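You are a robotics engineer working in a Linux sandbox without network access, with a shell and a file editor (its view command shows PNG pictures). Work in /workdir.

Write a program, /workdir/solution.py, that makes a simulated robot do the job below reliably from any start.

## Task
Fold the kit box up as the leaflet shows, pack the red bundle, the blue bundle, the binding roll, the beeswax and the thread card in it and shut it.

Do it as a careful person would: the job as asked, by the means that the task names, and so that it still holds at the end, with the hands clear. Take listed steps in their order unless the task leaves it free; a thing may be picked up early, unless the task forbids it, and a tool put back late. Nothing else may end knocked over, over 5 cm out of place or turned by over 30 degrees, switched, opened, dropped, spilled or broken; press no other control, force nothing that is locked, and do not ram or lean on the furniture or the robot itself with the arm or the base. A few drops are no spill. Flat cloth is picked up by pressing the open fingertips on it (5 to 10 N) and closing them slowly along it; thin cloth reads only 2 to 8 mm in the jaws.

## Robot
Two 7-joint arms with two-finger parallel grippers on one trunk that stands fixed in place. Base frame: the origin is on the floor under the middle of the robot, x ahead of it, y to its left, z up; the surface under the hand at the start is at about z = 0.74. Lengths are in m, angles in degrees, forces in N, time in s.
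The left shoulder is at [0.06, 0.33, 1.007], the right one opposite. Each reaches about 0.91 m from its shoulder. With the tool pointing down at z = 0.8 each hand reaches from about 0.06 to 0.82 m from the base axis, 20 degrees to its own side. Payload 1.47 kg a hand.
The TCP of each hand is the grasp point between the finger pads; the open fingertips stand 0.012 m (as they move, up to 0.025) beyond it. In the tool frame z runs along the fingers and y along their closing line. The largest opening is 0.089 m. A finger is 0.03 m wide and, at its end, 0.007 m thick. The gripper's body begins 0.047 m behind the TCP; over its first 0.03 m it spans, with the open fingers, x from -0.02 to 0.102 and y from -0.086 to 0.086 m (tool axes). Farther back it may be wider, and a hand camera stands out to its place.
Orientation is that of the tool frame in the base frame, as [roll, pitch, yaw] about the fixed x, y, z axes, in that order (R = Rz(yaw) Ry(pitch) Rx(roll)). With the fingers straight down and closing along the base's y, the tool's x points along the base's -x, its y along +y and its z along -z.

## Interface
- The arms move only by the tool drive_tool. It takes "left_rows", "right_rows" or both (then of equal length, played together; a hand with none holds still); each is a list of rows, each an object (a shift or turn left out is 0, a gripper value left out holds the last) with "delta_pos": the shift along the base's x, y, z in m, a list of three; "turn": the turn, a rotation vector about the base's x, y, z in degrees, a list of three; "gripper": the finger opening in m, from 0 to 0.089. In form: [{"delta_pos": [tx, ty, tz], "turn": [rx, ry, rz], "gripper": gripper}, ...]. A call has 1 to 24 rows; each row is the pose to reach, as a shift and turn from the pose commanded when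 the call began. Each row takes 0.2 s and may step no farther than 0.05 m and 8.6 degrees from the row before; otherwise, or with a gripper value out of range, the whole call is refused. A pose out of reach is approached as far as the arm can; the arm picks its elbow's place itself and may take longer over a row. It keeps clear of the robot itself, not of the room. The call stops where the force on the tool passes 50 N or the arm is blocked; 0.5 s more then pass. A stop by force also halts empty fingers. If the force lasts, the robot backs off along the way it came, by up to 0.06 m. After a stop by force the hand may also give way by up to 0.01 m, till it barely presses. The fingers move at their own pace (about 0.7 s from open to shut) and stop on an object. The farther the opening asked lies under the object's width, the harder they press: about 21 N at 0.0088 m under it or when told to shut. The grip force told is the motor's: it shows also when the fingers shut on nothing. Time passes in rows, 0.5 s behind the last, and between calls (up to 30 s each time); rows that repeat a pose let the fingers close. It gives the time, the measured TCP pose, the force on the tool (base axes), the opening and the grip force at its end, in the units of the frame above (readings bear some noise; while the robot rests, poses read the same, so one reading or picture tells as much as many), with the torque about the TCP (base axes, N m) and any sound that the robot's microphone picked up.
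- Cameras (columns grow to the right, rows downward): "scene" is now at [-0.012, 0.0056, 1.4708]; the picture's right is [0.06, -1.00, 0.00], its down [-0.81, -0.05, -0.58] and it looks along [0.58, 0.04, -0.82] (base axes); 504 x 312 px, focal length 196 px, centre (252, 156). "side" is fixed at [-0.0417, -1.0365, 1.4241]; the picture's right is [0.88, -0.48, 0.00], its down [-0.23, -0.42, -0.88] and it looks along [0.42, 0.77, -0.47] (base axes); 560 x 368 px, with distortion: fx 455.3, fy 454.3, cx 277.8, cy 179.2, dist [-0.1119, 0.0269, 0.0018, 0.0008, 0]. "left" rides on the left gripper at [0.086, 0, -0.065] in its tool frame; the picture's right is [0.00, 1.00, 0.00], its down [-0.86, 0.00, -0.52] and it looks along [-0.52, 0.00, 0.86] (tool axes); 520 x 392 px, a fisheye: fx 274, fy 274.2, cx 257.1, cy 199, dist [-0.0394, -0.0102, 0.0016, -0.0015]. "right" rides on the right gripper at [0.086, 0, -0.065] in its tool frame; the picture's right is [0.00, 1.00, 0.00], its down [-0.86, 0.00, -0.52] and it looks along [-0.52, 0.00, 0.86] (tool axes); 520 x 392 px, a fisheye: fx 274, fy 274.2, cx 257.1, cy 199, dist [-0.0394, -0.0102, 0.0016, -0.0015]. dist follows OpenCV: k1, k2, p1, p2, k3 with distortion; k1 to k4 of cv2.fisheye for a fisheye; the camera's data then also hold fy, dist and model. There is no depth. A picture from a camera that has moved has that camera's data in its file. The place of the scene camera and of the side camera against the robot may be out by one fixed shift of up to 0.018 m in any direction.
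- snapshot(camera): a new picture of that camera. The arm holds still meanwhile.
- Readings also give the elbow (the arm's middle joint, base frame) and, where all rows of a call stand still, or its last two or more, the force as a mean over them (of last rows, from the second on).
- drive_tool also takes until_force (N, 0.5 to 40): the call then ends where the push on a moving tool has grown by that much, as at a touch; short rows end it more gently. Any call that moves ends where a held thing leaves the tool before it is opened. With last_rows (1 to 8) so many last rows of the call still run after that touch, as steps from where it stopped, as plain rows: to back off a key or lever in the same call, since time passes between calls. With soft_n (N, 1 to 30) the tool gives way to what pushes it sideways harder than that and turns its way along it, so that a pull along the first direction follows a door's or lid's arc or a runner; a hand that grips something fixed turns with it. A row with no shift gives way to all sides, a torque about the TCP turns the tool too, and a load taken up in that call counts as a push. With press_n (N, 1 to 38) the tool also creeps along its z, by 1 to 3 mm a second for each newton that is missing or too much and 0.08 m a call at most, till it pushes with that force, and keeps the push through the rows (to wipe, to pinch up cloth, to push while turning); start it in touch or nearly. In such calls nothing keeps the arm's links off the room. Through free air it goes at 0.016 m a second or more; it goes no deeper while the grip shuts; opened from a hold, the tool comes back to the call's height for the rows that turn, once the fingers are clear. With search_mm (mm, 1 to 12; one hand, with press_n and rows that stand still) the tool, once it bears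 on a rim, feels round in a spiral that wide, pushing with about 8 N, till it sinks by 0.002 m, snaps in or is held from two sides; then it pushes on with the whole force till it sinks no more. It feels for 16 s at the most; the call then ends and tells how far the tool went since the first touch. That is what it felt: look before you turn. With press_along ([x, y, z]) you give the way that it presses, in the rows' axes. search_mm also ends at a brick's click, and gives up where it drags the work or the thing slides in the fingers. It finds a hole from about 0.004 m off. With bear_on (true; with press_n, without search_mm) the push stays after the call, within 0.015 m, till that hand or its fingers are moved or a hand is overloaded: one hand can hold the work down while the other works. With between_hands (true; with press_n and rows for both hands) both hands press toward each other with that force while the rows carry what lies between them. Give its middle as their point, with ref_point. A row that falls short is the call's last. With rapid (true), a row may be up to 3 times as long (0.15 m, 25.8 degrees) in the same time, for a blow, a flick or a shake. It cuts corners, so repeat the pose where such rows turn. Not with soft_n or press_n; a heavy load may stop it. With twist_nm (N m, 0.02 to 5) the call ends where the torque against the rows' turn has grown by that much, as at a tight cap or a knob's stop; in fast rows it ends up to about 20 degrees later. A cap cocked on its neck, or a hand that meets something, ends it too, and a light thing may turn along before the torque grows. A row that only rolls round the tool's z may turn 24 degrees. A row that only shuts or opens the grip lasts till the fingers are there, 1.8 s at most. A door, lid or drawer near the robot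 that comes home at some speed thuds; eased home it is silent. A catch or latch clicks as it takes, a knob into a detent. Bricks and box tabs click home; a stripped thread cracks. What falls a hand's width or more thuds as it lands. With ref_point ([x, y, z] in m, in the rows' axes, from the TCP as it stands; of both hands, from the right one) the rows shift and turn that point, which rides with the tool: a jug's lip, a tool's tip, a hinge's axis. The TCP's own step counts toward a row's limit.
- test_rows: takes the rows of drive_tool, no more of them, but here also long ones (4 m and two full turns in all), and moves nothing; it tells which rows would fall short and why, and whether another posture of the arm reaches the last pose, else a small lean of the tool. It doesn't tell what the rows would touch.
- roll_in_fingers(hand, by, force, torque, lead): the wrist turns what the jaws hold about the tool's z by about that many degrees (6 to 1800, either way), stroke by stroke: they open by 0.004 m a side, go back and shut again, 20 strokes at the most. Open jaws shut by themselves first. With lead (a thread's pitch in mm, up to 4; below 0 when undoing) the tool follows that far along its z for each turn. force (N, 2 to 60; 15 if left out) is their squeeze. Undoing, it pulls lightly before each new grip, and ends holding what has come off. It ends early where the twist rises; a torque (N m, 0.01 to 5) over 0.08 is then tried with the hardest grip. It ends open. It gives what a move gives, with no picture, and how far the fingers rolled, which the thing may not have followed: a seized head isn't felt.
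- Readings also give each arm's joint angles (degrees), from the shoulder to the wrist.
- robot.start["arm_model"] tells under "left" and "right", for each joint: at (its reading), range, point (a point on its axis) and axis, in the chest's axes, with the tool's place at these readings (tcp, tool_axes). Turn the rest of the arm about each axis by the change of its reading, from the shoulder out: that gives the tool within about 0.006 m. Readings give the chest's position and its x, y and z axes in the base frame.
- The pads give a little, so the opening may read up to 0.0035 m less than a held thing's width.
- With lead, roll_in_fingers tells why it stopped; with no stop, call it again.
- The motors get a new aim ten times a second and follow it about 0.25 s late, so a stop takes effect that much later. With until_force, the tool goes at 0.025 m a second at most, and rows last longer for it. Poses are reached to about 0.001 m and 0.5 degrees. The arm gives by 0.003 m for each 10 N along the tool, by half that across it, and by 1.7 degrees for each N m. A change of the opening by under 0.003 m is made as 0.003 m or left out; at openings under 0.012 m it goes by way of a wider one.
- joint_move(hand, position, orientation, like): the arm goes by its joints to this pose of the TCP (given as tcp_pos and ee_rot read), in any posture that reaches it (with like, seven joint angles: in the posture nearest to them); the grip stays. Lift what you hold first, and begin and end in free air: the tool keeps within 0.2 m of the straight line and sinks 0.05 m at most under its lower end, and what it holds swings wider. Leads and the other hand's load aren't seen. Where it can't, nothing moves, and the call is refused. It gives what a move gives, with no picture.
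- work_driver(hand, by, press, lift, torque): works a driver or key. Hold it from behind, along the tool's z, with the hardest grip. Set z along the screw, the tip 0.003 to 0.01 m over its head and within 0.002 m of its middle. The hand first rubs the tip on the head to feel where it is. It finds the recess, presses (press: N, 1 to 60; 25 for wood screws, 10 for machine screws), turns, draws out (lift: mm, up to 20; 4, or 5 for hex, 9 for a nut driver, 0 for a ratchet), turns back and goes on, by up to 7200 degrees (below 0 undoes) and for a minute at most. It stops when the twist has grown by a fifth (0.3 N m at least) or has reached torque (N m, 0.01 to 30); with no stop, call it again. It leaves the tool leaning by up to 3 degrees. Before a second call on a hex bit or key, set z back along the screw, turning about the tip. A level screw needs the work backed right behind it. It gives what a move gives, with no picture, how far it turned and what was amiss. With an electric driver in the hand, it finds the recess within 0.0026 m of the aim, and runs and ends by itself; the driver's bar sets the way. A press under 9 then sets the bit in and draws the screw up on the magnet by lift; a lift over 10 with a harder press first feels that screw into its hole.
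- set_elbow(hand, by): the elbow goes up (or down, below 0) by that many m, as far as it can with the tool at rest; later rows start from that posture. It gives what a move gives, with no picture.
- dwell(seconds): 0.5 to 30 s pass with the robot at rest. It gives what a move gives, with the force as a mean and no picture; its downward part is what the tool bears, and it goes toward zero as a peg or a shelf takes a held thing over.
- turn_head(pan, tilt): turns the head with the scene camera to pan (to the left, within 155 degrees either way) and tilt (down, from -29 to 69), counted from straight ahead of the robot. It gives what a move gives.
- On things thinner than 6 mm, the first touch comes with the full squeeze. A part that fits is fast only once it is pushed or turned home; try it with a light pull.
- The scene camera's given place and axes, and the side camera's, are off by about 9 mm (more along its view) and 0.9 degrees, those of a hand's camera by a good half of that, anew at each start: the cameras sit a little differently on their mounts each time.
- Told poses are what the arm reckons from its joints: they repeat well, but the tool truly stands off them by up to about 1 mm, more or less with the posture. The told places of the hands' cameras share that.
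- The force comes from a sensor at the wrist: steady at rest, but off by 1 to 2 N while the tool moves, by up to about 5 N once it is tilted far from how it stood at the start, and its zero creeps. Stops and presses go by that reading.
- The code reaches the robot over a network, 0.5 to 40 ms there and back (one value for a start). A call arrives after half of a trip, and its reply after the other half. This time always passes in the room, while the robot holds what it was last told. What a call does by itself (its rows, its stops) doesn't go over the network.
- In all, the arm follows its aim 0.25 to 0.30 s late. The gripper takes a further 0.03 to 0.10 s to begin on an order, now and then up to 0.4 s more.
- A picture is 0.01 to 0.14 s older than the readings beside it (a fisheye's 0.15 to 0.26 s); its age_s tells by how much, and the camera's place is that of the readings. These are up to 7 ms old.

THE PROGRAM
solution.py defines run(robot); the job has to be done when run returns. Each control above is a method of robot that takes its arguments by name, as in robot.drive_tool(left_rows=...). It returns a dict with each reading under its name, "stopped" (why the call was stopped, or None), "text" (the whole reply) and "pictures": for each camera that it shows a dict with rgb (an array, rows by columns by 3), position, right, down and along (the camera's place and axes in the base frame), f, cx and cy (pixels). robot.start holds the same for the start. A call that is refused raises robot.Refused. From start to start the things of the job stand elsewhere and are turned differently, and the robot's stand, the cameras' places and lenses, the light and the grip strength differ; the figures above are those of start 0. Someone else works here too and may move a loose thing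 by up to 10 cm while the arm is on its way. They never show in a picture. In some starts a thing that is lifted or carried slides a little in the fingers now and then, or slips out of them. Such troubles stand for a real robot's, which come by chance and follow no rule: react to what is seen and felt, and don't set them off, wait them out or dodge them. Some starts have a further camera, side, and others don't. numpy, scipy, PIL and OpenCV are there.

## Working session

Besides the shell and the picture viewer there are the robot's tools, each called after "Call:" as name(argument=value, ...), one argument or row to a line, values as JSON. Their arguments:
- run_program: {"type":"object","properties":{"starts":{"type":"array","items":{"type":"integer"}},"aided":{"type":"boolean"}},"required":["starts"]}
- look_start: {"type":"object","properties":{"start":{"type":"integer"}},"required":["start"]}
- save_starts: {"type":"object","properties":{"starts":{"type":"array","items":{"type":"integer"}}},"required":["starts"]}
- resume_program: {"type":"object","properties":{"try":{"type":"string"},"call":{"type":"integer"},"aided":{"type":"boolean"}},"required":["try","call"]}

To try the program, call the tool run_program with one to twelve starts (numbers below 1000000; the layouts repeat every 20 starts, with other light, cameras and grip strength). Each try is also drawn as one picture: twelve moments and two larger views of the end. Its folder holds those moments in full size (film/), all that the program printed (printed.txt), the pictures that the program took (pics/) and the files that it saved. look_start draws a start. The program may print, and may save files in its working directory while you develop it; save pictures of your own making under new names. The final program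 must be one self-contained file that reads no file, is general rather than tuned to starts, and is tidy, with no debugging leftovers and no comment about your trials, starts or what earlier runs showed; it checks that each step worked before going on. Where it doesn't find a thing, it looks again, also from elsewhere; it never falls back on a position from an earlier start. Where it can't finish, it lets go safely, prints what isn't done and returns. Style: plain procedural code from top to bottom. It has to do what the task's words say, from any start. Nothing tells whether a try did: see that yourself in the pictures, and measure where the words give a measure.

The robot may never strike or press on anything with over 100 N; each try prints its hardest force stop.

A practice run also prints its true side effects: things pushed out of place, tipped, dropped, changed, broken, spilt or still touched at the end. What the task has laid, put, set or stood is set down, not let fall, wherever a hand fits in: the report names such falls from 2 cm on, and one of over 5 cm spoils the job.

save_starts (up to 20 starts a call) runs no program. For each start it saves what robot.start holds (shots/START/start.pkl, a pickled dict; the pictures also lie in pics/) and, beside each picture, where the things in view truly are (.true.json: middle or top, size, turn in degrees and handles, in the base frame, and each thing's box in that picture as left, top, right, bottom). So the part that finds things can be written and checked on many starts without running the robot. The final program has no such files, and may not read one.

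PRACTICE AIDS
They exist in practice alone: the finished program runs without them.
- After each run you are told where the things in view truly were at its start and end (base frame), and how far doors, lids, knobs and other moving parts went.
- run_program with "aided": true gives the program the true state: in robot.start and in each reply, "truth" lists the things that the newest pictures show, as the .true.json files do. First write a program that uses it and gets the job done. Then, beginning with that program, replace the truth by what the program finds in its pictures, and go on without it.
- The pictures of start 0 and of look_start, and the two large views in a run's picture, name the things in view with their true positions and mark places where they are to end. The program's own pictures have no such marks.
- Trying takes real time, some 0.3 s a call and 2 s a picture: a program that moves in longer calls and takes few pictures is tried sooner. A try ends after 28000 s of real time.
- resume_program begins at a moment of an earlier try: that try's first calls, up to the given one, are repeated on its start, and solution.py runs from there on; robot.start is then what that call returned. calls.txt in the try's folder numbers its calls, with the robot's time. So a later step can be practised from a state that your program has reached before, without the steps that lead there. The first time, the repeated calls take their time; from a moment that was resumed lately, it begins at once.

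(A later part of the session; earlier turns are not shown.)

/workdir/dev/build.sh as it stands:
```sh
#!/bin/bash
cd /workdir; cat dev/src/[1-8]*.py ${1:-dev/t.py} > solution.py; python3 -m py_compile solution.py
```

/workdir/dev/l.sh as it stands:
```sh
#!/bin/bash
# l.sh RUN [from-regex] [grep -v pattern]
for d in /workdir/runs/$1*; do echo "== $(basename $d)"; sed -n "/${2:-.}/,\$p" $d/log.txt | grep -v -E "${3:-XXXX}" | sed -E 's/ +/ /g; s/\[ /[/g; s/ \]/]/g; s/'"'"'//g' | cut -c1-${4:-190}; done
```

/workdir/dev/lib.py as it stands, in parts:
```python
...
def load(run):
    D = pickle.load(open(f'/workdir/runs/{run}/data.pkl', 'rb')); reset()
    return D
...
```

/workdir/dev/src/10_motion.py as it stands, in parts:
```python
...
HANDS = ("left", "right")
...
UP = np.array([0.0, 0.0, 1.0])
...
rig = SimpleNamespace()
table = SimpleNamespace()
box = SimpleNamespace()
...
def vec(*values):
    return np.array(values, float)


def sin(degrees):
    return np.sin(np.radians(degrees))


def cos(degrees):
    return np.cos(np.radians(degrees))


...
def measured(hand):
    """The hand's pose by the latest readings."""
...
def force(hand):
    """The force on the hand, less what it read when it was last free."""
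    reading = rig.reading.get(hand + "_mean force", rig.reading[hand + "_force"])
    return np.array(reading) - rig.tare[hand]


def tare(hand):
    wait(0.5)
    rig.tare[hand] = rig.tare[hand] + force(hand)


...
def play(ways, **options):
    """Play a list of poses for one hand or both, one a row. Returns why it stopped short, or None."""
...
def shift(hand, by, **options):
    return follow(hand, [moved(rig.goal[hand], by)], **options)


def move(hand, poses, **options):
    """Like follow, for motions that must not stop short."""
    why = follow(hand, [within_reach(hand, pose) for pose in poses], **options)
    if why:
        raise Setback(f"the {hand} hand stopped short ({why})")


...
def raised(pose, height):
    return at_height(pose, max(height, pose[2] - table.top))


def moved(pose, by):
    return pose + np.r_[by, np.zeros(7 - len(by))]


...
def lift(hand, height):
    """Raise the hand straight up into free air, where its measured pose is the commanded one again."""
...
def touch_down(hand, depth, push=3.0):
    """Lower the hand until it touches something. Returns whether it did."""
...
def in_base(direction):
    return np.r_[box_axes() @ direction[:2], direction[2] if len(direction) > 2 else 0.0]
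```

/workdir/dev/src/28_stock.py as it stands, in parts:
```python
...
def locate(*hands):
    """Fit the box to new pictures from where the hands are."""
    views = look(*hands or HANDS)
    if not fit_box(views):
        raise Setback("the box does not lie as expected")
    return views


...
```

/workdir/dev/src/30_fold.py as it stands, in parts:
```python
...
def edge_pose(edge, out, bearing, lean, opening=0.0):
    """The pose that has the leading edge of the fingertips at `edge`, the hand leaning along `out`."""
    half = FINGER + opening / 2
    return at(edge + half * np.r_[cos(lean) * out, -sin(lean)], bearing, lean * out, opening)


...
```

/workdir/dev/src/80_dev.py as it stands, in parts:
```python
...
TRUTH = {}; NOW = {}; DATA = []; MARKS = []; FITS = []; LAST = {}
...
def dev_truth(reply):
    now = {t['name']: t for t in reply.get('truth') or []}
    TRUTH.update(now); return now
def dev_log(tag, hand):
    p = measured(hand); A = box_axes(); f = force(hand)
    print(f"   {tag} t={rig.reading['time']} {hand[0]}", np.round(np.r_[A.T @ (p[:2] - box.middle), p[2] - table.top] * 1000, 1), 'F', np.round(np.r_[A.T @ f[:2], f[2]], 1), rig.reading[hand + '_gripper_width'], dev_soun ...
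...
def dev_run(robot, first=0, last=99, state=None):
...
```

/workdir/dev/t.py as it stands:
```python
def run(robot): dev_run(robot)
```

```bash
cd /workdir; dev/l.sh 041_start40 "^1 the far" "^ *true|spot#" 170
```

```text
== 041_start40
1 the far side t=28.0 real=52
the far side: the fingers met something beside the blue bundle
 at [make_room:1353, clear_work_room:871, pick_up:813] 43.1
 fit#14 294/0 0.50px at [0.44 0.137] -26.1 err [0.3 -1.] -0.1 
 gripped t=77.0 r [217.4 -238.1 4.5] F [0.1 -0.1 -0.1] 0.0475 
 set t=85.3 r [300.8 -412.1 0.8] F [-0.1 0.1 0.6] 0.0475 
 fit#17 179/0 0.50px at [0.441 0.138] -25.9 err [0.7 -0.4] 0.1 
 !! 110.6 stopped in row 2 (left hand): the held thing left the tool; the commanded pose is now the measured o []
 fit#19 270/0 0.25px at [0.469 0.078] -3.1 err [1. -0.6] -0.1 
 fit#21 248/0 0.49px at [0.469 0.078] -3.0 err [0.8 -0.6] 0.0 
 !! 126.3 stopped in row 2 (left hand): the held thing left the tool; the commanded pose is now the measured o []
 fit#23 275/0 0.26px at [0.472 0.085] -0.6 err [0.7 -0.2] -0.6 
 fit#25 266/0 0.50px at [0.471 0.086] -0.5 err [-0.1 0.6] -0.5 
 fit#27 158/0 0.51px at [0.474 0.088] -0.5 err [0.9 0.3] -0.5 
 preload 5 t=160.1 l [63.2 -1. 2.8] F [3.9 0.5 6.2] 0.0 
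 pried t=166.0 l [18.7 13.3 33.1] F [28.9 8.5 -24.4] 0.0 
 fit#29 154/0 0.53px at [0.471 0.091] 0.9 err [1.8 0.5] -0.1 fs=-3(0) {far back ear: 1.2}
 overfolded t=186.6 l [63.2 -0.8 21.8] F [0.2 0.2 0.] 0.0 
 fit#31 320/0 0.46px at [0.469 0.085] 1.1 err [1.1 -1.] 0.1 ffe=2(1) fbe=0(1) 
 fit#33 263/0 0.49px at [0.468 0.086] 1.2 err [-0. 0.] 0.2 ffe=-1(1) fbe=-2(1) 
 fit#35 160/0 0.41px at [0.471 0.089] 1.4 err [0.6 0.9] 0.4 ffe=-1(1) fbe=-4(1) 
 preload 2 t=223.3 l [142.2 2.1 2.2] F [17.4 -0.2 0.8] 0.0 
 pried t=229.2 l [114.8 2.7 43.] F [9.2 2.8 8.] 0.0 
 fit#37 143/0 0.26px at [0.468 0.09] 1.7 err [0.3 1.] -0.3 fs=27(30) ffe=1(1) fbe=1(1) {far side: 29.6}
 overfolded t=250.5 l [61.3 -0.8 17.9] F [1.7 2.3 13.7] 0.0 
 fit#39 333/3 0.49px at [0.468 0.085] 1.8 err [1.5 -1.3] -0.2 fs=91(90) ffe=39(-24) fbe=-27(-54) {far front ear: -24.5, far side: 89.6}
2 the near side t=262.4 real=477
 fit#41 258/2 0.74px at [0.467 0.085] 2.0 err [1. -1.1] -0.0 fs=90(90) ffe=35(-24) fbe=-26(-24) {far back ear: -24.5}
 fit#43 151/3 0.45px at [0.468 0.085] 1.6 err [0.1 -0.5] -0.4 fs=89(90) ffe=35(-24) fbe=-25(-24) 
 preload 4 t=289.7 r [-136.3 1.1 0.9] F [-17.9 -2. 4.9] 0.0 
 pried t=295.6 r [-99.8 0.8 46.4] F [-7. -3.5 7.8] 0.0 
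 fit#45 99/3 0.24px at [0.476 0.085] 2.7 err [-2.6 -1.] -0.3 fs=91(89) ffe=35(-24) fbe=-27(-24) ns=43(34) {near side: 34.3}
 overfolded t=315.5 r [-62.6 0.9 26.9] F [-4.1 -0.7 8.] 0.0 
 fit#47 323/2 0.49px at [0.474 0.086] 3.1 err [1.9 -0.3] 0.1 fs=90(89) ffe=46(-24) fbe=-26(-24) ns=84(82) nfe=-1(-11) nbe=-1(-11) {near side: 82.4}
 fit#49 276/2 0.74px at [0.473 0.086] 3.0 err [1.1 -0.5] 0.0 fs=89(89) ffe=47(-24) fbe=-27(-24) ns=85(82) nfe=-2(-0) nbe=-1(-0) {near front ear: -0.5, near back ear: -0.5
 fit#51 177/3 0.57px at [0.474 0.084] 2.8 err [0. -2.2] -0.2 fs=88(89) ffe=47(-24) fbe=-27(-24) ns=76(82) nfe=-1(-0) nbe=1(-0) 
 overfolded t=359.4 r [-61.9 0.9 21.3] F [-6.5 -1.9 10.6] 0.0 
 fit#53 350/9 0.49px at [0.473 0.086] 3.4 err [1.8 -0.8] -0.6 fs=90(89) ffe=49(-24) fbe=-26(-24) ns=90(89) nfe=-20(-39) nbe=-20(-39) {near side: 88.7}
3 the back ears t=371.5 real=671
 fit#55 327/2 0.48px at [0.472 0.087] 3.5 err [1.5 -0.3] -0.5 fs=90(89) ffe=52(-24) fbe=-26(-24) ns=90(89) nfe=-20(-19) nbe=-20(-19) {near front ear: -18.9, near back ear
 fit#57 195/0 0.43px at [0.473 0.087] 3.5 err [0.7 -0.5] -0.5 fs=90(89) ffe=52(-24) fbe=-25(-24) ns=90(89) nfe=-21(-19) nbe=-19(-19) 
 ear t=401.1 r [63.1 -64.9 12.8] F [-0.7 0.4 1.1] 0.0 
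 ear t=416.4 r [-63.4 -64.6 12.2] F [0.7 -1. -0.5] 0.0 
 fit#59 316/4 0.50px at [0.473 0.086] 3.5 err [1.7 -1.1] -0.5 fs=86(84) ffe=52(-24) ns=85(84) nfe=-20(-19) {far back ear: 88.9, near back ear: 89.0}
4 the front ears t=426.0 real=757
 fit#61 221/2 0.47px at [0.471 0.087] 3.6 err [0.1 -0.5] -0.4 fs=87(84) ffe=50(-24) ns=86(84) nfe=-20(-19) 
 fit#63 113/0 0.50px at [0.473 0.088] 3.9 err [1.2 -0.4] -0.1 fs=89(84) ffe=47(-24) ns=86(84) nfe=-20(-19) 
 ear t=456.2 l [64.2 65.3 12.] F [-0.4 0.4 0.2] 0.0 
 ear t=471.7 l [-64.4 65.8 11.9] F [0.5 0.1 0.2] 0.0 
 fit#65 295/1 0.50px at [0.473 0.087] 3.5 err [1.1 -0.5] -0.5 fs=85(84) ns=86(85) {near front ear: 89.2}
5 the front wall t=481.6 real=841
 fit#67 269/0 0.50px at [0.472 0.086] 3.7 err [-0.5 -0.6] -0.3 fs=86(84) ns=87(85) 
 fit#69 171/0 0.51px at [0.474 0.088] 3.6 err [-0.4 -1.1] -0.4 fs=86(84) ns=88(85) 
 preload 3 t=507.6 l [0.9 202.6 0.2] F [-0.2 18. 3.8] 0.0 
 pried t=513.5 l [0.9 164.9 46.6] F [-1.7 4.9 6.9] 0.0 
 fit#71 166/0 0.69px at [0.474 0.085] 3.7 err [-0.8 -1.6] -0.3 iw=32(32) fs=85(84) ns=89(85) {inner wall: 32.0}
 up t=525.0 l [39.9 92.9 68.1] F [-0.5 1.1 1.4] 0.0427 
 squeezed t=534.6 l [41.4 94.5 25.3] F [-2.1 0.2 8.] 0.0125 
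 press t=548.4 r [-60.9 89.8 54.4] F [-1.5 0.3 27.9] 0.0 
 t=548.4 l [41.3 93.7 23.7] F [1. 1.1 3.6] 0.0091 
 drag t=549.5 l [41.3 93.7 23.6] F [-1.6 1.8 8.8] 0.0091 
 drag t=550.6 l [41.7 93.7 21.7] F [-3.1 2.2 12.1] 0.0096 heard: click, click
 seated t=560.7 l [40.2 93.9 15.6] F [-0.1 0. 0.] 0.0305 
 fit#73 292/0 0.26px at [0.473 0.076] 3.4 err [1.3 -1.] -0.6 fw=88(89) fs=90(89) ns=90(89) {wall top: 86.6, front wall: 89.4}
6 the far wing t=573.0 real=985
 fit#75 281/0 0.50px at [0.474 0.076] 3.5 err [1.9 -0.6] -0.5 fw=88(89) fs=91(89) ns=94(89) 
 fit#77 177/0 0.50px at [0.476 0.073] 3.7 err [1.7 -0.9] -0.3 fw=88(89) fs=91(89) ns=94(89) 
 preload 3 t=599.7 r [129.7 -242.2 2.6] F [17.8 -0.6 0.7] 0.0 
 pried t=605.6 r [110. -242.5 34.8] F [10.8 -3.2 7.8] 0.0 
 fit#79 158/0 0.49px at [0.475 0.072] 3.4 err [0.8 -0.7] -0.6 fw=88(89) fs=91(89) fw=34(28) ns=94(89) {far wing: 28.2}
 overfolded t=626.4 r [67. -240.1 16.1] F [1.2 -1.3 3.9] 0.0 
 fit#81 303/0 0.26px at [0.474 0.076] 2.9 err [1.7 -0.8] -0.1 fw=88(89) fs=90(89) fw=90(88) ns=90(89) {far wing: 88.4}
7 the near wing t=637.2 real=1070
 fit#83 255/0 0.50px at [0.476 0.076] 2.7 err [3.5 -1.3] -0.3 fw=88(89) fs=92(89) fw=88(88) ns=93(89) 
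 fit#85 173/0 0.57px at [0.476 0.073] 3.0 err [1. -0.8] -0.0 fw=88(89) fs=92(89) fw=86(88) ns=93(89) 
 preload 4 t=665.7 r [-128.2 -241.3 0.8] F [-17. 0.6 6.] 0.0 
 pried t=671.6 r [-95.5 -241.5 39.2] F [-6.8 -2.1 6.7] 0.0 
 fit#87 166/0 0.51px at [0.48 0.073] 3.8 err [2.3 -1.] -0.2 fw=88(89) fs=92(89) fw=86(88) ns=93(89) nw=37(35) {near wing: 35.1}
 overfolded t=691.2 r [-66.6 -239.8 14.1] F [-3.9 -0.5 4.] 0.0 
 fit#89 302/0 0.29px at [0.475 0.078] 3.1 err [1.6 -1.4] 0.1 fw=88(89) fs=90(89) fw=91(88) ns=90(89) nw=92(153) 
8 the flap t=701.6 real=1158
 fit#91 318/0 0.51px at [0.476 0.077] 2.9 err [3.2 -1.6] -0.1 fw=88(89) fs=92(89) fw=90(88) ns=91(89) nw=92(91) {near wing: 91.0}
 fit#93 168/0 0.73px at [0.477 0.075] 3.1 err [2.5 -0.8] -0.9 fw=88(89) fs=92(89) fw=89(88) ns=91(89) nw=90(91) 
 preload 2 t=726.6 r [1.1 -370.6 0.6] F [-0. -18.5 4.8] 0.0 
 pried t=732.5 r [0.5 -346.1 36.5] F [-3.8 -9.8 12.6] 0.0 
 fit#95 183/0 0.50px at [0.478 0.077] 2.9 err [2. 0.1] -0.1 fw=88(89) f=28(32) fs=92(89) fw=89(88) ns=91(89) nw=90(91) {flap: 31.5}
 overfolded t=752.1 r [1.6 -327.8 30.9] F [-0.5 -2.6 0.6] 0.0 
 fit#97 283/0 0.26px at [0.476 0.078] 2.8 err [1.7 -0.7] -0.2 fw=88(89) f=8(58) fs=90(89) fw=91(88) ns=90(89) nw=92(91) {flap: 58.1}
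 fit#99 277/30 0.53px at [0.478 0.079] 2.5 err [3.8 -0.5] -0.5 fw=88(89) f=-1(58) fs=92(89) fw=89(88) ns=90(89) nw=92(91) 
 fit#101 168/0 0.55px at [0.479 0.077] 2.8 err [2.9 -0.] -0.2 fw=88(89) f=56(58) fs=92(89) fw=89(88) ns=90(89) nw=90(91) 
 overfolded t=796.4 r [1.3 -303.2 9.6] F [0.3 -0.4 3.8] 0.0 
 fit#103 291/0 0.28px at [0.476 0.079] 2.5 err [2. -0.7] -0.5 fw=88(89) f=99(99) fs=90(89) fw=90(88) ns=90(89) nw=92(91) {flap: 98.7}
9 the back wall t=808.2 real=1318
 fit#105 464/0 0.51px at [0.476 0.079] 2.7 err [1.9 -0.6] -0.3 fw=89(89) f=98(99) fs=91(89) fw=91(88) ns=90(89) nw=90(91) 
 grip t=825.8 r [-0.6 -327.4 13.7] F [-1.7 1.3 -0.] 0.0031 
 raise t=842.4 r [-0.5 -86.1 241.7] F [-2.1 -0.9 -2.] 0.0029 
 fit#107 312/0 0.34px at [0.476 0.079] 3.1 err [1.3 -0.4] 0.1 fw=88(89) bw=32(-0) l=1(-1) f=68(68) fs=90(89) fw=89(88) ns=90(89) nw=91(91) {flap: 67.5, lid: -0.9}
10 packing the red bundle t=858.3 real=1399
 gripped t=875.5 l [-22.8 394.7 4.2] F [-0.2 -0.1 -0.2] 0.0487 
 fit#109 120/0 0.29px at [0.476 0.081] 3.2 err [1. 1.8] 0.2 fw=89(89) bw=33(34) l=-5(-1) f=68(68) fs=90(89) fw=86(88) ns=90(89) nw=78(91) {back wall: 33.7}
 in hand 1.2 [1.1 0.9] -1.2
 set t=886.6 l [41.9 -40.7 3.4] F [-0.1 -0.1 0.5] 0.0485 
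 lies at [43.9 -38.5] 2.8
11 packing the blue bundle t=891.2 real=1438
 gripped t=906.8 l [258. 268.3 4.9] F [-0. -0.2 0.1] 0.048 
 fit#112 111/1 0.26px at [0.476 0.078] 3.2 err [1.3 -1.1] 0.2 fw=87(89) bw=35(34) l=-9(-1) f=68(68) fs=90(89) fw=93(88) ns=90(89) nw=82(91) 
 in hand 1.01 [-0.1 -1.] -1.2
 set t=917.6 l [-32.7 -8.6 6.6] F [0.6 -0. 0.8] 0.048 
 lies at [-33.6 -9.2] -89.2
12 packing the binding roll t=922.1 real=1474
 gripped t=937.8 r [26.7 -445.3 4.8] F [0.2 -0. -0.] 0.048 
 fit#115 81/1 0.37px at [0.476 0.079] 2.8 err [1.1 -0.1] -0.2 fw=87(89) bw=31(34) l=0(-1) f=68(68) fs=92(89) fw=87(88) ns=91(89) nw=82(91) 
 in hand 0.97 [-15.1 -1.1] -3.4
 set t=949.8 r [-39.9 -61.2 3.2] F [-0.1 -0.3 0.7] 0.048 
 lies at [-40.3 -66.1] -2.8
13 packing the beeswax t=954.4 real=1513
 gripped t=968.0 r [-107.7 -505.9 5.1] F [-0.1 0.1 -0.4] 0.0444 
 fit#118 109/0 0.61px at [0.473 0.079] 3.2 err [-1.8 0.1] 0.2 fw=90(89) bw=30(34) l=3(-1) f=68(68) fs=85(89) fw=84(88) ns=93(89) nw=91(91) 
 in hand 0.52 [15.4 8.2] 1.1
 set t=980.9 r [36. 43.1 4.7] F [0.2 0.1 0.9] 0.0437 
 lies at [32.4 42.3] -29.2
14 packing the thread card t=985.6 real=1549
 gripped t=1001.0 r [251.6 -359.5 9.2] F [0. -0.1 0.] 0.0437 
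 set t=1010.4 r [203.1 -405.2 9.7] F [-0. 0. 0.6] 0.0437 
 gripped t=1023.3 r [203. -406.6 5.1] F [0.1 -0.2 -0.2] 0.0439 
 fit#122 144/1 0.47px at [0.476 0.078] 2.8 err [1.1 -0.8] -0.2 fw=91(89) bw=31(34) l=5(-1) f=68(68) fs=92(89) fw=84(88) ns=90(89) nw=97(91) 
 in hand 1.27 [1.9 -1.1] 0.5
 set t=1035.6 r [-39. 48.3 7.] F [-0.1 -0.3 1.2] 0.0439 
 lies at [-40.2 38.] 1.2
15 shutting the lid t=1040.1 real=1613
 fit#125 709/1 0.55px at [0.477 0.079] 2.9 err [1.9 0.3] -0.1 fw=88(89) bw=31(34) l=2(-1) f=60(68) fs=91(89) fw=91(88) ns=90(89) nw=88(91) 
 shut t=1064.1 r [-0. -36.9 115.3] F [-0.2 -0.4 0.9] 0.0696 
 shut 160 t=1068.0 r [0.9 -63.9 54.6] F [0.7 0.9 4.1] 0.0715 
 tuck t=1073.9 l [-0.7 83.2 82.4] F [-0.9 3.7 0.6] 0.0 
 t=1073.9 r [0.4 -67. 54.] F [-0.8 -2.9 3.9] 0.0715 
 down t=1076.5 l [-0.5 88.3 52.9] F [-0.1 1.5 1.4] 0.0 
 t=1076.5 r [1. -66.8 48.7] F [0.4 -2.5 3.1] 0.072 
 shut t=1091.3 r [0.7 -65.6 43.] F [0.6 -0.7 4.3] 0.0715 
 fit#127 202/90 0.67px at [0.478 0.075] 2.8 err [2.2 -4.3] -0.2 fw=88(89) bw=95(90) l=73(92) fs=90(89) ns=90(89) {flap: 87.6}
 fit#127 199/93 0.64px at [0.478 0.075] 2.8 err [2.1 -4.3] -0.2 fw=88(89) bw=95(90) l=73(92) fs=90(89) ns=90(89) 
shutting the lid: the box is lost from sight
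 at [shut_lid:1289, inspect:959, recognise_box:950] 1101.9
 fit#131 264/3 0.37px at [0.475 0.078] 2.6 err [-0.8 -0.9] -0.4 fw=88(89) bw=90(89) l=134(92) fs=88(89) ns=93(89) 
 fit#133 600/0 0.74px at [0.477 0.079] 2.9 err [1.4 0.4] -0.1 fw=87(89) bw=88(89) l=133(92) fs=90(89) ns=92(89) 
 shut t=1138.2 r [-0.8 -36.4 115.1] F [-0.2 -0.1 0.] 0.0701 
 shut 160 t=1142.1 r [-0.1 -62.4 54.9] F [-0.2 1.6 3.5] 0.0715 
 tuck t=1148.0 l [-1.1 81.8 82.5] F [0.3 0.2 0.2] 0.0 
 t=1148.0 r [-0.2 -63. 54.5] F [-0.3 1.1 3.5] 0.0715 
 down t=1150.6 l [-1.3 88.1 52.6] F [-0.6 0.6 2.7] 0.0 
 t=1150.6 r [-0.1 -63.6 49.] F [-1.3 -0.3 3.7] 0.072 
 shut t=1165.2 r [-0. -63.8 44.3] F [0. 0.6 4.] 0.072 
 fit#135 202/95 0.61px at [0.479 0.071] 2.4 err [1.9 -6.3] -0.6 fw=87(89) bw=95(87) l=74(93) fs=90(89) ns=91(89) 
 fit#135 183/93 0.58px at [0.479 0.071] 2.4 err [2. -6.3] -0.6 fw=87(89) bw=95(87) l=73(93) fs=90(89) ns=90(89) 
shutting the lid: the box is lost from sight
 at [shut_lid:1289, inspect:959, recognise_box:950] 1175.6
Traceback (most recent call last):
 File "solution.py", line 1462, in dev_run
 if not carry_out(what, step): break
 File "solution.py", line 1383, in carry_out
 dev_trouble()
 File "solution.py", line 1474, in dev_trouble
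 if DEV_TROUBLES[0] < 0: raise RuntimeError(enough)
RuntimeError: enough

end 1175.6 real=1860
```

```bash
cd /workdir && F='^ *true|spot#|fit#|gripped|set t|left the tool|File|Traceback|dev_|raise Run|Runtime|carry_out'; dev/l.sh 041_start41 "^1 the far" "$F" 150; dev/l.sh 041_start42 "^1 the far" "$F" 150;  dev/l.sh 041_start56 "^1 the far" "$F|ear t" 150; dev/l.sh 041_start49 "^1 the far" "$F|ear t" 150
```

```text
== 041_start41
1 the far side t=29.9 real=53
the far side: the beeswax slipped out of the fingers
 at [make_room:1353, clear_work_room:872, set_aside:860, set_down:839] 95.9
 preload 3 t=218.9 r [142.1 4. -0.5] F [17.9 -0.4 1.5] 0.0 
 pried t=224.8 r [112.5 4. 42.9] F [8.4 4.4 7.2] 0.0 
 overfolded t=245.8 r [65.6 -0.7 26.5] F [3. 0.6 6.8] 0.0 
 overfolded t=289.0 r [62.4 0.2 21.9] F [1.8 1.8 11.8] 0.0 
2 the near side t=301.6 real=504
 preload 3 t=328.0 l [-142.4 1.4 -0.5] F [-16.7 -1.6 4.9] 0.0 
 pried t=334.0 l [-99.4 0.8 45.2] F [-0.3 -0.1 0.5] 0.0 
the near side: the near side did not come up
 at [<lambda>:1390, fold_side:1108, fold_up:1095] 336.4
 overfolded t=390.1 l [-63.9 0.8 22.] F [0.1 -0.1 0.1] 0.0 
 overfolded t=432.3 l [-58.5 0.2 11.] F [-0.1 0.1 0.1] 0.0 
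 overfolded t=478.1 l [-57.6 0.8 9.8] F [0.1 -0.1 0.1] 0.0 
 overfolded t=520.8 l [-58.5 0.3 10.7] F [0.1 0.1 0.2] 0.0 
the near side: the near side does not stay up
 at [<lambda>:1390, fold_side:1108, fold_up:1102] 531.3

end 531.3 real=846
== 041_start42
1 the far side t=29.3 real=53
 preload 3 t=82.0 l [140. 3.5 2.2] F [17.7 0.1 0.8] 0.0 
 pried t=87.9 l [58.3 -0.1 41.9] F [0.2 0.1 0.2] 0.0 
the far side: the far side did not come up
 at [<lambda>:1389, fold_side:1108, fold_up:1095] 90.6
the far side: the box does not lie as expected
 at [<lambda>:1389, fold_side:1108, fold_up:1091, hold:1022, locate:936] 128.1
the far side: the box does not lie as expected
 at [<lambda>:1389, fold_side:1108, fold_up:1091, hold:1022, locate:936] 166.1

end 166.1 real=272
== 041_start56
1 the far side t=28.4 real=53
 preload 4 t=104.9 l [142.1 2.4 0.7] F [17.5 1.4 1.] 0.0 
 pried t=110.9 l [115.4 2.6 42.8] F [9.5 3.7 8.8] 0.0 
 overfolded t=131.7 l [65.8 0.2 26.2] F [3.5 1. 6.2] 0.0 
 overfolded t=174.2 l [63.8 0.4 22.3] F [2.6 2.2 11.3] 0.0 
2 the near side t=184.9 real=328
 preload 3 t=212.9 r [-137. 2. 0.1] F [-15.9 -1.1 4.1] 0.0 
 pried t=218.9 r [-100.5 1.1 45.5] F [-7.5 -3.2 7.8] 0.0 
 overfolded t=238.7 r [-63. 1. 25.6] F [-4.6 -1.9 7.3] 0.0 
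3 the back ears t=249.4 real=462
4 the front ears t=305.4 real=574
5 the front wall t=365.0 real=672
 preload 2 t=390.1 l [1.1 202.6 0.2] F [1.3 18. 4.1] 0.0 
 pried t=396.1 l [0.6 167.6 46.4] F [-1.4 5.3 6.1] 0.0 
 up t=407.8 l [40.2 92.6 67.9] F [0.7 0.9 1.6] 0.0429 
 squeezed t=417.6 l [40.9 92.3 24.7] F [-1.5 -3.6 8.6] 0.0145 
 !! 421.4 out of reach [right hand out of reach, approached as far as the arm can: row 4 (row 4: joint 1 at its end (1 is at the shoulder); short by 0
the front wall: the right hand stopped short (out of reach)
 at [roll_front:1183, travel:711, move:200] 421.4
the front wall: the box does not lie as expected
 at [make_room:1354, slide_box:986, locate:936] 456.6
the front wall: the box does not lie as expected
 at [make_room:1354, slide_box:986, locate:936] 481.0

end 481.0 real=845
== 041_start49
1 the far side t=27.2 real=45
the far side: the fingers missed the beeswax
 at [make_room:1353, clear_work_room:871, pick_up:817] 66.2
 preload 3 t=155.4 l [140.7 3.4 -0.] F [17.4 0.4 1.3] 0.0 
 pried t=161.3 l [63.5 -0.4 41.7] F [-0.1 0.1 -0.1] 0.0 
the far side: the far side did not come up
 at [<lambda>:1389, fold_side:1108, fold_up:1095] 164.0
 preload 3 t=209.4 l [141.5 3.8 -0.3] F [17.5 0.9 1.8] 0.0 
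 pried t=215.3 l [113.4 3.7 43.] F [9. 3.9 8.3] 0.0 
 overfolded t=236.8 l [65.3 -0.9 26.8] F [2.7 1.9 6.8] 0.0 
 overfolded t=280.8 l [63.2 0.3 22.7] F [3. 2. 10.2] 0.0 
2 the near side t=293.5 real=490
 preload 3 t=321.4 r [-142. 0.7 0.3] F [-16.9 -1.7 4.8] 0.0 
 pried t=327.3 r [-101.4 -0. 46.2] F [-6.5 -2.3 6.5] 0.0 
 overfolded t=347.0 r [-63.3 0.3 21.5] F [-0.1 0.2 0.3] 0.0 
 overfolded t=391.2 r [-56.6 1. 16.7] F [-3. -2.8 11.3] 0.0 
3 the back ears t=404.3 real=668
4 the front ears t=459.1 real=749
5 the front wall t=512.1 real=827
 preload 2 t=536.3 l [0.6 201.3 -0.1] F [0.9 18.5 5.4] 0.0 
 pried t=542.2 l [-0.3 162.1 47.2] F [-1.6 4.4 5.6] 0.0 
 up t=554.0 l [39.7 92.4 68.2] F [0.3 1.1 1.5] 0.0429 
 squeezed t=563.6 l [40.2 92.2 23.9] F [-0.7 -2. 7.7] 0.0128 
 press t=577.9 r [-61.5 90.8 53.8] F [-2.4 -0.3 30.] 0.0 
 t=577.9 l [40.1 92.4 22.] F [1.1 -0.4 1.6] 0.0091 
 drag t=579.0 l [40.2 92.4 21.9] F [-1.8 1.6 9.] 0.0091 
 drag t=580.2 l [40.2 92.4 21.7] F [-4.6 3.2 15.7] 0.0091 
 drag t=581.4 l [40.4 92.4 20.1] F [-5.5 3.3 18.2] 0.0096 heard: click, click
 seated t=591.5 l [39.6 92.7 12.7] F [0. 0.1 0.1] 0.0304 
6 the far wing t=604.2 real=972
 preload 2 t=629.5 r [129.1 -244.4 1.2] F [17. -0.7 0.9] 0.0 
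 pried t=635.5 r [107.5 -244.4 34.9] F [10.5 -3.5 8.] 0.0 
 overfolded t=656.9 r [67. -240.2 15.1] F [1.2 -0.3 4.3] 0.0 
7 the near wing t=667.9 real=1054
 !! 673.5 out of reach [left hand out of reach, approached as far as the arm can: row 3 (row 3: joint 1 at its end (1 is at the shoulder); short by 0.
the near wing: the hands stopped short (out of reach)
 at [<lambda>:1395, fold_wing:1113, fold_up:1091, hold:1017, bring_both:251, move_both:189] 673.5

end 673.5 real=1059
```

```bash
cd /workdir && cat > dev/resume.py <<'E'
# usage: resume.py RUN k|#pic [last] [body-file]  -> writes dev/t.py, prints the call number
import sys, pickle, re, subprocess
run, k = sys.argv[1], sys.argv[2]; last = sys.argv[3] if len(sys.argv) > 3 else 99
D = pickle.load(open(f'/workdir/runs/{run}/data.pkl', 'rb'))
calls = [l.split() for l in open(f'/workdir/runs/{run}/calls.txt').read().strip().split('\n')]
calls = [c for c in calls if c[0].isdigit()]
if k[0] == '#':
    m = D['data'][int(k[1:])]; first = [x['k'] for x in D['marks'] if x['step'] == m['step']][0]
else:
    first = int(k); m = [m for m in D['marks'] if m['k'] == first][0]
body = open(sys.argv[4]).read() + '\n' if len(sys.argv) > 4 else ''
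pre = 'STEPS[%d] = ("x", experiment); globals()["make_room"] = lambda: None; ' % first if body else ''
open('/workdir/dev/t.py', 'w').write(body + f"def run(robot): {pre}dev_run(robot, {first}, {last}, '{pickle.dumps(m['state']).hex()}')\n")
subprocess.run('/workdir/dev/build.sh')
print('time', m['time'], [' '.join(c) for c in calls if abs(float(c[1]) - m['time']) < 0.25 and c[3] != 'snapshot'])
E
dev/l.sh 041_start49 "^1 the far" "spot" 100 | grep -n -B3 "preload" | head -5
cat > /tmp/x.py <<'E'
def experiment():
    hand = box.front_hand; out = vec(1, 0); hinge = vec(0.0915, 0); length = 0.0485
    locate()
    for push, down, lean, rows in ((18, 2, -2, 5), (18, 6, -2, 5), (24, 7, -2, 5), (24, 7, -2, 2), (18, 6, 3, 5), (24, 7, 3, 5), (18, 6, -6, 5), (14, 5, -2, 5), (18, 6, -2, 2)):
        print('--', push, down, lean, rows)
        inward = -in_base(out)
        press = dict(press_n=push, press_along=inward.tolist())
        beside = edge_pose(np.r_[hinge + out * (length + 0.006), 0.008], out, -90, lean)
        move(hand, [raised(beside, rig.goal[hand][2] - table.top), beside])
        touch_down(hand, 0.02); dev_log('touch', hand)
        shift(hand, 0.002 * inward - down * 0.001 * UP); dev_log('down', hand)
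        for k in range(3):
            play({hand: [moved(rig.goal[hand], inward * 0.001 * min(1, k / 3)) for k in range(1, 7)]}, **press); dev_log('pre', hand)
        up = force(hand)[2] * 0.0003 + 0.008
        play({hand: [moved(rig.goal[hand], UP * up * k / rows) for k in range(1, rows + 1)]}, **press); dev_log('up', hand)
        dev_truth(rig.robot.snapshot(camera=box.lid_hand)); dev_truth(rig.robot.snapshot(camera=hand))
        a = TRUTH['kit box left side']['now']
        print('   angle', a, 'edge z', round(48.5 * sin(a), 1))
        shift(hand, -inward * 0.004 - UP * 0.006)
        move(hand, [moved(rig.goal[hand], -inward * 0.012 + 0.01 * UP)]); lift(hand, 0.1)
        locate()
E
python3 - <<'E'
import pickle
D=pickle.load(open('/workdir/runs/041_start49/data.pkl','rb'))
print([(k,d['time']) for k,d in enumerate(D['data']) if 135<d['time']<160])
E
```

```text
14- fit#20 274/0 0.26px at [0.472 0.077] -0.7 err [-0.8 -1.1] 0.3 
15- fit#22 285/0 0.76px at [0.472 0.077] -0.6 err [-1.2 -1.2] 0.4 
16- fit#24 159/0 0.28px at [0.474 0.08] -0.4 err [-1.3 -0.1] 0.6 
17: preload 3 t=155.4 l [140.7 3.4 -0.] F [17.4 0.4 1.3] 0.0 
--
[(21, 136.4), (22, 136.4), (23, 145.3), (24, 145.3)]
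```

```bash
cd /workdir && python3 dev/resume.py 041_start49 '#24' 1 /tmp/x.py
```

```text
time 145.3 ['115 145.3 s dwell']
```

Call:
resume_program(
  try="041_start49",
  call=115,
  aided=true,
)

```text
start 49: the program ran to its end; ended at 347 s after 205 calls; force stops 1, the hardest at 50 N; side effects: kit box is still touched; kit box front is still touched; kit box right dust is still touched; picture: runs/042_start49/film.png
truly, at the start (base frame, m): kit box middle [0.427, 0.108, 0.741], turned -178.0 degrees; red bundle middle [0.385, 0.39, 0.749], turned 114.0 degrees; kit box inside top [0.428, 0.107, 0.743], turned -178.0 degrees; blue bundle middle [0.536, 0.391, 0.749], turned -58.0 degrees; binding roll middle [0.49, -0.332, 0.75], turned 164.0 degrees; beeswax middle [0.638, -0.173, 0.749], turned -67.0 degrees; thread card middle [0.71, -0.169, 0.748], turned -169.0 degrees; kit box inner wall middle [0.422, 0.283, 0.741], turned to 0.0 degrees (shut 90.0, open 0.0); kit box wall top middle [0.422, 0.257, 0.741], turned to -0.0 degrees (shut 90.0, open 0.0); kit box front wall middle [0.423, 0.229, 0.741], turned to -0.0 degrees (shut 90.0, open 0.0); kit box left front ear middle [0.539, 0.235, 0.741], turned to -0.0 degrees (shut 90.0, open 0.0); kit box lid middle [0.436, -0.128, 0.741], turned to 0.0 degrees (shut 90.0, open 0.0); kit box right front ear middle [0.308, 0.227, 0.741], turned to -0.0 degrees (shut 90.0, open 0.0); kit box left lid wing middle [0.541, -0.127, 0.741], turned to 0.0 degrees (shut 90.0, open 0.0); kit box back wall middle [0.432, -0.012, 0.741], turned to -0.0 degrees (shut 90.0, open 0.0); kit box right lid wing middle [0.33, -0.135, 0.741], turned to 0.0 degrees (shut 90.0, open 0.0)
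truly, at the end (base frame, m): kit box middle [0.115, -0.056, 0.742], turned -147.0 degrees; red bundle middle [0.385, 0.39, 0.749], turned 114.0 degrees; kit box inside top [0.116, -0.057, 0.743], turned -147.0 degrees; blue bundle middle [0.536, 0.391, 0.749], turned -58.0 degrees; binding roll middle [0.489, -0.362, 0.75], turned 160.0 degrees; beeswax middle [0.694, -0.261, 0.749], turned -114.0 degrees; thread card middle [0.71, -0.169, 0.748], turned -169.0 degrees; kit box left side middle [0.211, 0.008, 0.742], turned to 1.0 degrees (shut 90.0, open 0.0); kit box left back ear middle [0.277, -0.093, 0.742], turned to 0.2 degrees (shut 90.0, open 0.0); kit box left front ear middle [0.144, 0.11, 0.742], turned to 1.2 degrees (shut 90.0, open 0.0); kit box back wall middle [0.181, -0.157, 0.742], turned to -0.3 degrees (shut 90.0, open 0.0); kit box front wall middle [0.048, 0.045, 0.742], turned to 0.6 degrees (shut 90.0, open 0.0); kit box wall top middle [0.033, 0.068, 0.742], turned to 0.1 degrees (shut 90.0, open 0.0); kit box inner wall middle [0.018, 0.09, 0.742], turned to 0.1 degrees (shut 90.0, open 0.0); kit box left lid wing middle [0.335, -0.198, 0.742], turned to 0.0 degrees (shut 90.0, open 0.0); kit box right side middle [0.018, -0.119, 0.742], turned to 0.7 degrees (shut 90.0, open 0.0)
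truly, parts that move: kit box inner wall turns from 90 (shut) to 0 (open) degrees: 0 at the start, 0 to 0.1 on the way, 0.1 at the end; kit box wall top turns from 90 (shut) to 0 (open) degrees: -0 at the start, -0 to 0.1 on the way, 0.1 at the end; kit box front wall turns from 90 (shut) to 0 (open) degrees: -0 at the start, -0 to 0.7 on the way, 0.6 at the end; kit box left front ear turns from 90 (shut) to 0 (open) degrees: -0 at the start, -0 to 2.4 on the way, 1.2 at the end; kit box lid turns from 90 (shut) to 0 (open) degrees: 0 at the start, 0 to 0 on the way, 0 at the end; kit box right front ear turns from 90 (shut) to 0 (open) degrees: -0 at the start, -0 to 0.1 on the way, 0 at the end; kit box left lid wing turns from 90 (shut) to 0 (open) degrees: 0 at the start, 0 to 0 on the way, 0 at the end; kit box back wall turns from 90 (shut) to 0 (open) degrees: -0 at the start, -1.1 to -0 on the way, -0.3 at the end
```

```bash
cd /workdir && dev/l.sh 042_start49 . "XXX" 110 | head -75
```

```text
== 042_start49
1 x t=145.3 real=0
 fit#1 159/0 0.49px at [0.473 0.08] -0.4 err [-1.5 -0.] 0.6 
-- 18 2 -2 5
 touch t=150.4 l [152.1 -0.2 -0.1] F [-0.3 0. 0.2] 0.0 
 down t=151.2 l [152. 0.4 -0.4] F [1.9 -0. 2.6] 0.0 
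 pre t=152.9 l [143.9 2.9 0.8] F [14.4 -1.6 0.2] 0.0 
 pre t=154.7 l [141.9 4.3 1.] F [17.3 -0.2 0.] 0.0 
 pre t=156.4 l [141.6 4.4 1.] F [17.5 1.1 0.2] 0.0 
 up t=158.0 l [140.5 4.6 8.6] F [17.5 0.8 -0.6] 0.0 
 angle 10.5 edge z 8.8
 fit#3 165/0 0.46px at [0.47 0.082] 0.7 err [-0.6 0.9] 0.7 {far side: 1.1}
-- 18 6 -2 5
 touch t=166.2 l [153.2 -0.3 -0.3] F [0.1 0.6 2.] 0.0 
 down t=166.9 l [153.3 -0.3 -0.3] F [-1.3 2.6 9.3] 0.0 
 pre t=168.7 l [145. -0. -0.2] F [15.7 -2.7 3.7] 0.0 
 pre t=170.4 l [144.3 0.5 -0.3] F [17.8 -2.9 2.8] 0.0 
 pre t=172.2 l [143. 1.4 -0.1] F [17.5 -1.7 3.4] 0.0 
 up t=173.7 l [141.6 2.9 5.3] F [17.3 -1.6 -0.9] 0.0 
 angle 8.0 edge z 6.7
 fit#5 167/0 0.28px at [0.468 0.083] 1.7 err [-1.1 0.2] 0.7 
-- 24 7 -2 5
 touch t=182.3 l [154.1 -0.3 -0.3] F [-0.1 0.2 1.4] 0.0 
 down t=183.1 l [154. -0.3 -0.3] F [0.4 2.6 10.3] 0.0 
 pre t=184.8 l [143.4 1.6 -0.2] F [19.5 -2.8 4.2] 0.0 
 pre t=186.6 l [141.1 2.8 -0.1] F [23.3 -1.9 3.5] 0.0 
 pre t=188.3 l [140.7 3.3 -0.1] F [23.5 -1. 3.6] 0.0 
 up t=189.9 l [137. 4.6 6.6] F [21.9 -0.4 -0.] 0.0 
 angle 9.0 edge z 7.6
 fit#7 154/0 0.49px at [0.462 0.084] 3.5 err [-0.8 0.6] 0.5 
-- 24 7 -2 2
 touch t=199.0 l [152.9 -0.6 -0.] F [0.1 -0. -0.] 0.0 
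 down t=199.7 l [152.9 -0.6 -0.2] F [-1. 1.4 10.] 0.0 
 pre t=201.5 l [143.6 1.1 -0.1] F [19.5 -3.9 3.5] 0.0 
 !! 203.5 stopped in row 6 (right hand): the force on the tool passed its limit at 50 N (the readings are from
 pre t=203.5 l [142. 3.4 -0.2] F [23.5 -2.5 2.9] 0.0 
 pre t=205.2 l [113.5 3.8 0.] F [4.2 0.3 0.3] 0.0 
 up t=206.2 l [100.4 2.8 7.7] F [-0. -0.3 -0.1] 0.0 
 angle 0.0 edge z 0.0
 fit#9 143/0 0.46px at [0.426 0.08] 7.0 err [-1.8 0.8] -0.0 {far side: 0.0}
-- 18 6 3 5
 touch t=215.0 l [153.2 -0.3 -0.2] F [-0.1 0. 0.5] 0.0 
 down t=215.8 l [153.3 -0.5 -0.3] F [-0.4 2.8 10.1] 0.0 
 pre t=217.5 l [135.2 -0.4 -0.2] F [6.6 0.3 7.9] 0.0 
 pre t=219.3 l [116.9 -1.1 2.5] F [6.6 0.3 12.9] 0.0 
 pre t=221.0 l [100.1 -1.6 2.5] F [7.2 0.1 13.2] 0.0 
 up t=222.6 l [77. 2.3 4.8] F [4.4 0.3 -1.8] 0.0 
 angle 0.0 edge z 0.0
 fit#11 115/0 0.50px at [0.403 0.073] 8.9 err [-1.1 1.] -0.1 
-- 24 7 3 5
 touch t=230.7 l [153.3 -0.6 -0.2] F [-0.2 0.2 0.7] 0.0 
 down t=231.4 l [153.3 -0.6 -0.3] F [-1.1 3.8 12.9] 0.0 
 pre t=233.2 l [128.5 -2. 1.2] F [5.8 0.1 12.2] 0.0 
 pre t=234.9 l [103.6 -2.1 2.1] F [8.2 -0.2 14.5] 0.0 
 pre t=236.7 l [94.8 -0.1 2.3] F [19.9 -0.1 12.7] 0.0 
 up t=238.2 l [87.6 4.1 4.1] F [21.7 -0.2 -4.8] 0.0 
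 angle -0.0 edge z -0.0
 fit#13 24/83 0.93px at [0.395 0.071] 10.3 err [35. 8.5] -0.7 
x: the box does not lie as expected
 at [experiment:1495, locate:936] 242.2
 fit#17 238/0 0.26px at [0.355 0.062] 11.5 err [-1.3 -0.6] 0.5 
 spot#17 red bundle 1.61 [0.384 0.391] err [-1. 1.] 0 
 spot#17 blue bundle 1.80 [0.536 0.392] err [0. 1.] 0 
 spot#17 binding roll 1.77 [0.488 -0.36] err [-1. 2.] 5 
 spot#17 beeswax 1.85 [0.693 -0.262] err [-1. -1.] 0 
 spot#17 thread card 1.70 [0.706 -0.168] err [-4. 1.] 0 
 fit#19 175/0 0.25px at [0.355 0.063] 11.4 err [-1.5 -0.] 0.4 
-- 18 2 -2 5
 touch t=269.8 l [153.3 0.5 -0.1] F [-0.1 0.2 1.1] 0.0 
 down t=270.5 l [153.2 0.2 -0.1] F [1.4 1.7 4.2] 0.0 
 pre t=272.3 l [127.2 0.4 -0.3] F [2.9 -0.1 4.1] 0.0 
 pre t=274.0 l [101.6 -0.4 -0.2] F [3.2 0.1 4.8] 0.0 
 pre t=275.8 l [77.8 0.1 -0.2] F [3.4 0.4 5.2] 0.0 
 up t=277.3 l [50.5 0.2 7.2] F [-0.1 -0.3 0.3] 0.0 
 angle -0.0 edge z -0.0
```

```bash
cd /workdir && grep -E " 1(4[5-9]|5[0-9]|6[0-2])\.[0-9] s" runs/041_start49/calls.txt | tr '\n' ';'; dev/l.sh 041_start49 "^1 the far" "spot" 140 | grep -A4 -m1 "preload"
cat > /tmp/x.py <<'E'
def experiment():
    hand = box.front_hand; out = vec(1, 0); hinge = vec(0.0915, 0); length = 0.0485
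    rig.goal[hand][3] = -90
    for h in HANDS: rig.goal[h] = measured(h)
    rig.tare[hand] = np.zeros(3)
    inward = -in_base(out)
    press = dict(press_n=18, press_along=inward.tolist())
    dev_log('start', hand); dev_log('start', box.lid_hand)
    def arc(angles, start=0):
        return [moved(rig.goal[hand], length * (inward * (cos(start) - cos(a)) + UP * (sin(a) - sin(start)))) for a in angles]
    for a in (0, 8, 16, 24):
        play({hand: arc(np.linspace(a, a + 8, 5)[1:], a)}, **press); dev_log('up', hand); dev_log('  ', box.lid_hand)
        dev_truth(rig.robot.snapshot(camera=box.lid_hand)); dev_truth(rig.robot.snapshot(camera=hand))
        a = TRUTH['kit box left side']['now']
        print('   angle', a, 'edge z', round(48.5 * sin(a), 1), TRUTH['kit box']['centre'], TRUTH['kit box']['yaw'], rig.reading[hand + '_ee_rot'])
E
python3 dev/resume.py 041_start49 '#24' 1 /tmp/x.py
```

```text
115 145.3 s dwell;116 145.3 s snapshot;117 145.4 s snapshot;118 147.0 s drive_tool;119 148.0 s dwell;120 149.4 s drive_tool;121 150.2 s drive_tool;122 151.9 s drive_tool;123 153.7 s drive_tool;124 155.4 s drive_tool;125 159.2 s drive_tool;126 161.3 s drive_tool;127 162.5 s drive_tool; preload 3 t=155.4 l [140.7 3.4 -0.] F [17.4 0.4 1.3] 0.0 
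 pried t=161.3 l [63.5 -0.4 41.7] F [-0.1 0.1 -0.1] 0.0 
the far side: the far side did not come up
 at [<lambda>:1389, fold_side:1108, fold_up:1095] 164.0
 !! 168.4 stopped in row 3 (right hand): the held thing left the tool; the commanded pose is now the measured []
time 145.3 ['115 145.3 s dwell']
```

Call:
resume_program(
  try="041_start49",
  call=124,
  aided=true,
)

```text
start 49: the program ran to its end; ended at 161 s after 12 calls; force stops 0; side effects: kit box is still touched; picture: runs/043_start49/film.png
truly, at the start (base frame, m): kit box middle [0.427, 0.108, 0.741], turned -178.0 degrees; red bundle middle [0.385, 0.39, 0.749], turned 114.0 degrees; kit box inside top [0.428, 0.107, 0.743], turned -178.0 degrees; blue bundle middle [0.536, 0.391, 0.749], turned -58.0 degrees; binding roll middle [0.49, -0.332, 0.75], turned 164.0 degrees; beeswax middle [0.638, -0.173, 0.749], turned -67.0 degrees; thread card middle [0.71, -0.169, 0.748], turned -169.0 degrees; kit box inner wall middle [0.422, 0.283, 0.741], turned to 0.0 degrees (shut 90.0, open 0.0); kit box wall top middle [0.422, 0.257, 0.741], turned to -0.0 degrees (shut 90.0, open 0.0); kit box front wall middle [0.423, 0.229, 0.741], turned to -0.0 degrees (shut 90.0, open 0.0); kit box left front ear middle [0.539, 0.235, 0.741], turned to -0.0 degrees (shut 90.0, open 0.0); kit box lid middle [0.436, -0.128, 0.741], turned to 0.0 degrees (shut 90.0, open 0.0); kit box right front ear middle [0.308, 0.227, 0.741], turned to -0.0 degrees (shut 90.0, open 0.0); kit box left lid wing middle [0.541, -0.127, 0.741], turned to 0.0 degrees (shut 90.0, open 0.0); kit box back wall middle [0.432, -0.012, 0.741], turned to -0.0 degrees (shut 90.0, open 0.0); kit box right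 lid wing middle [0.33, -0.135, 0.741], turned to 0.0 degrees (shut 90.0, open 0.0)
truly, at the end (base frame, m): kit box middle [0.47, 0.081, 0.741], turned -179.0 degrees; red bundle middle [0.385, 0.39, 0.749], turned 114.0 degrees; kit box inside top [0.47, 0.08, 0.743], turned -179.0 degrees; blue bundle middle [0.536, 0.391, 0.749], turned -58.0 degrees; binding roll middle [0.489, -0.362, 0.75], turned 160.0 degrees; beeswax middle [0.694, -0.261, 0.749], turned -114.0 degrees; thread card middle [0.71, -0.169, 0.748], turned -169.0 degrees; kit box left side middle [0.586, 0.083, 0.741], turned to 0.0 degrees (shut 90.0, open 0.0); kit box right side middle [0.355, 0.08, 0.742], turned to 0.0 degrees (shut 90.0, open 0.0); kit box back wall middle [0.472, -0.039, 0.741], turned to 0.0 degrees (shut 90.0, open 0.0); kit box left back ear middle [0.587, -0.038, 0.742], turned to 0.0 degrees (shut 90.0, open 0.0); kit box right back ear middle [0.356, -0.04, 0.742], turned to 0.1 degrees (shut 90.0, open 0.0); kit box left front ear middle [0.584, 0.205, 0.742], turned to 0.0 degrees (shut 90.0, open 0.0); kit box front wall middle [0.469, 0.202, 0.742], turned to 0.1 degrees (shut 90.0, open 0.0); kit box right front ear middle [0.353, 0.203, 0.742], turned to 0.0 degrees (shut 90.0, open 0.0); kit box wall top middle [0.469, 0.229, 0.742], turned to -0.0 degrees (shut 90.0, open 0.0)
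truly, parts that move: kit box inner wall turns from 90 (shut) to 0 (open) degrees: 0 at the start, 0 to 0 on the way, 0 at the end; kit box wall top turns from 90 (shut) to 0 (open) degrees: -0 at the start, -0 to -0 on the way, -0 at the end; kit box front wall turns from 90 (shut) to 0 (open) degrees: -0 at the start, -0 to 0.1 on the way, 0.1 at the end; kit box left front ear turns from 90 (shut) to 0 (open) degrees: -0 at the start, -0 to -0 on the way, 0 at the end; kit box lid turns from 90 (shut) to 0 (open) degrees: 0 at the start, 0 to 0 on the way, 0 at the end; kit box right front ear turns from 90 (shut) to 0 (open) degrees: -0 at the start, -0 to -0 on the way, 0 at the end; kit box left lid wing turns from 90 (shut) to 0 (open) degrees: 0 at the start, 0 to 0 on the way, 0 at the end; kit box back wall turns from 90 (shut) to 0 (open) degrees: -0 at the start, -0 to -0 on the way, 0 at the end
```

```bash
cd /workdir && dev/l.sh 043_start49 . "XXX" 130 | head -40
```

```text
== 043_start49
1 x t=155.4 real=0
 start t=155.4 l [142.6 7. -0.] F [17.6 0.4 1.4] 0.0 
 start t=155.4 r [-28.7 -9.1 6.8] F [-5.8 -2.7 31.3] 0.0 
 up t=156.8 l [141.3 7.7 5.1] F [18.1 1.3 0.2] 0.0 
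 t=156.8 r [-29.1 -9. 6.8] F [-6.6 -2.9 31.9] 0.0 
 angle 6.0 edge z 5.1 [0.47, 0.081, 0.741] -179.0 [-176.4, -0.1, -90.1]
 up t=158.2 l [129.1 3.5 8.1] F [-0.2 -0.3 -0.2] 0.0 
 t=158.2 r [-29.2 -9.2 6.7] F [-6. -2.5 30.9] 0.0 
 angle 0.0 edge z 0.0 [0.47, 0.081, 0.741] -179.0 [-177.9, -0.1, -90.6]
 up t=159.6 l [103.7 3.4 15.2] F [0.2 0.1 0.2] 0.0 
 t=159.6 r [-29.1 -9.1 6.7] F [-6.1 -2.5 30.7] 0.0 
 angle 0.0 edge z 0.0 [0.47, 0.081, 0.741] -179.0 [-177.8, 0.0, -90.6]
 up t=160.9 l [76.5 3.4 21.] F [0.3 0. 0.2] 0.0 
 t=160.9 r [-29. -9. 6.7] F [-6.1 -2.5 30.9] 0.0 
 angle 0.0 edge z 0.0 [0.47, 0.081, 0.741] -179.0 [-177.8, 0.0, -90.6]
end 160.9 real=15
```

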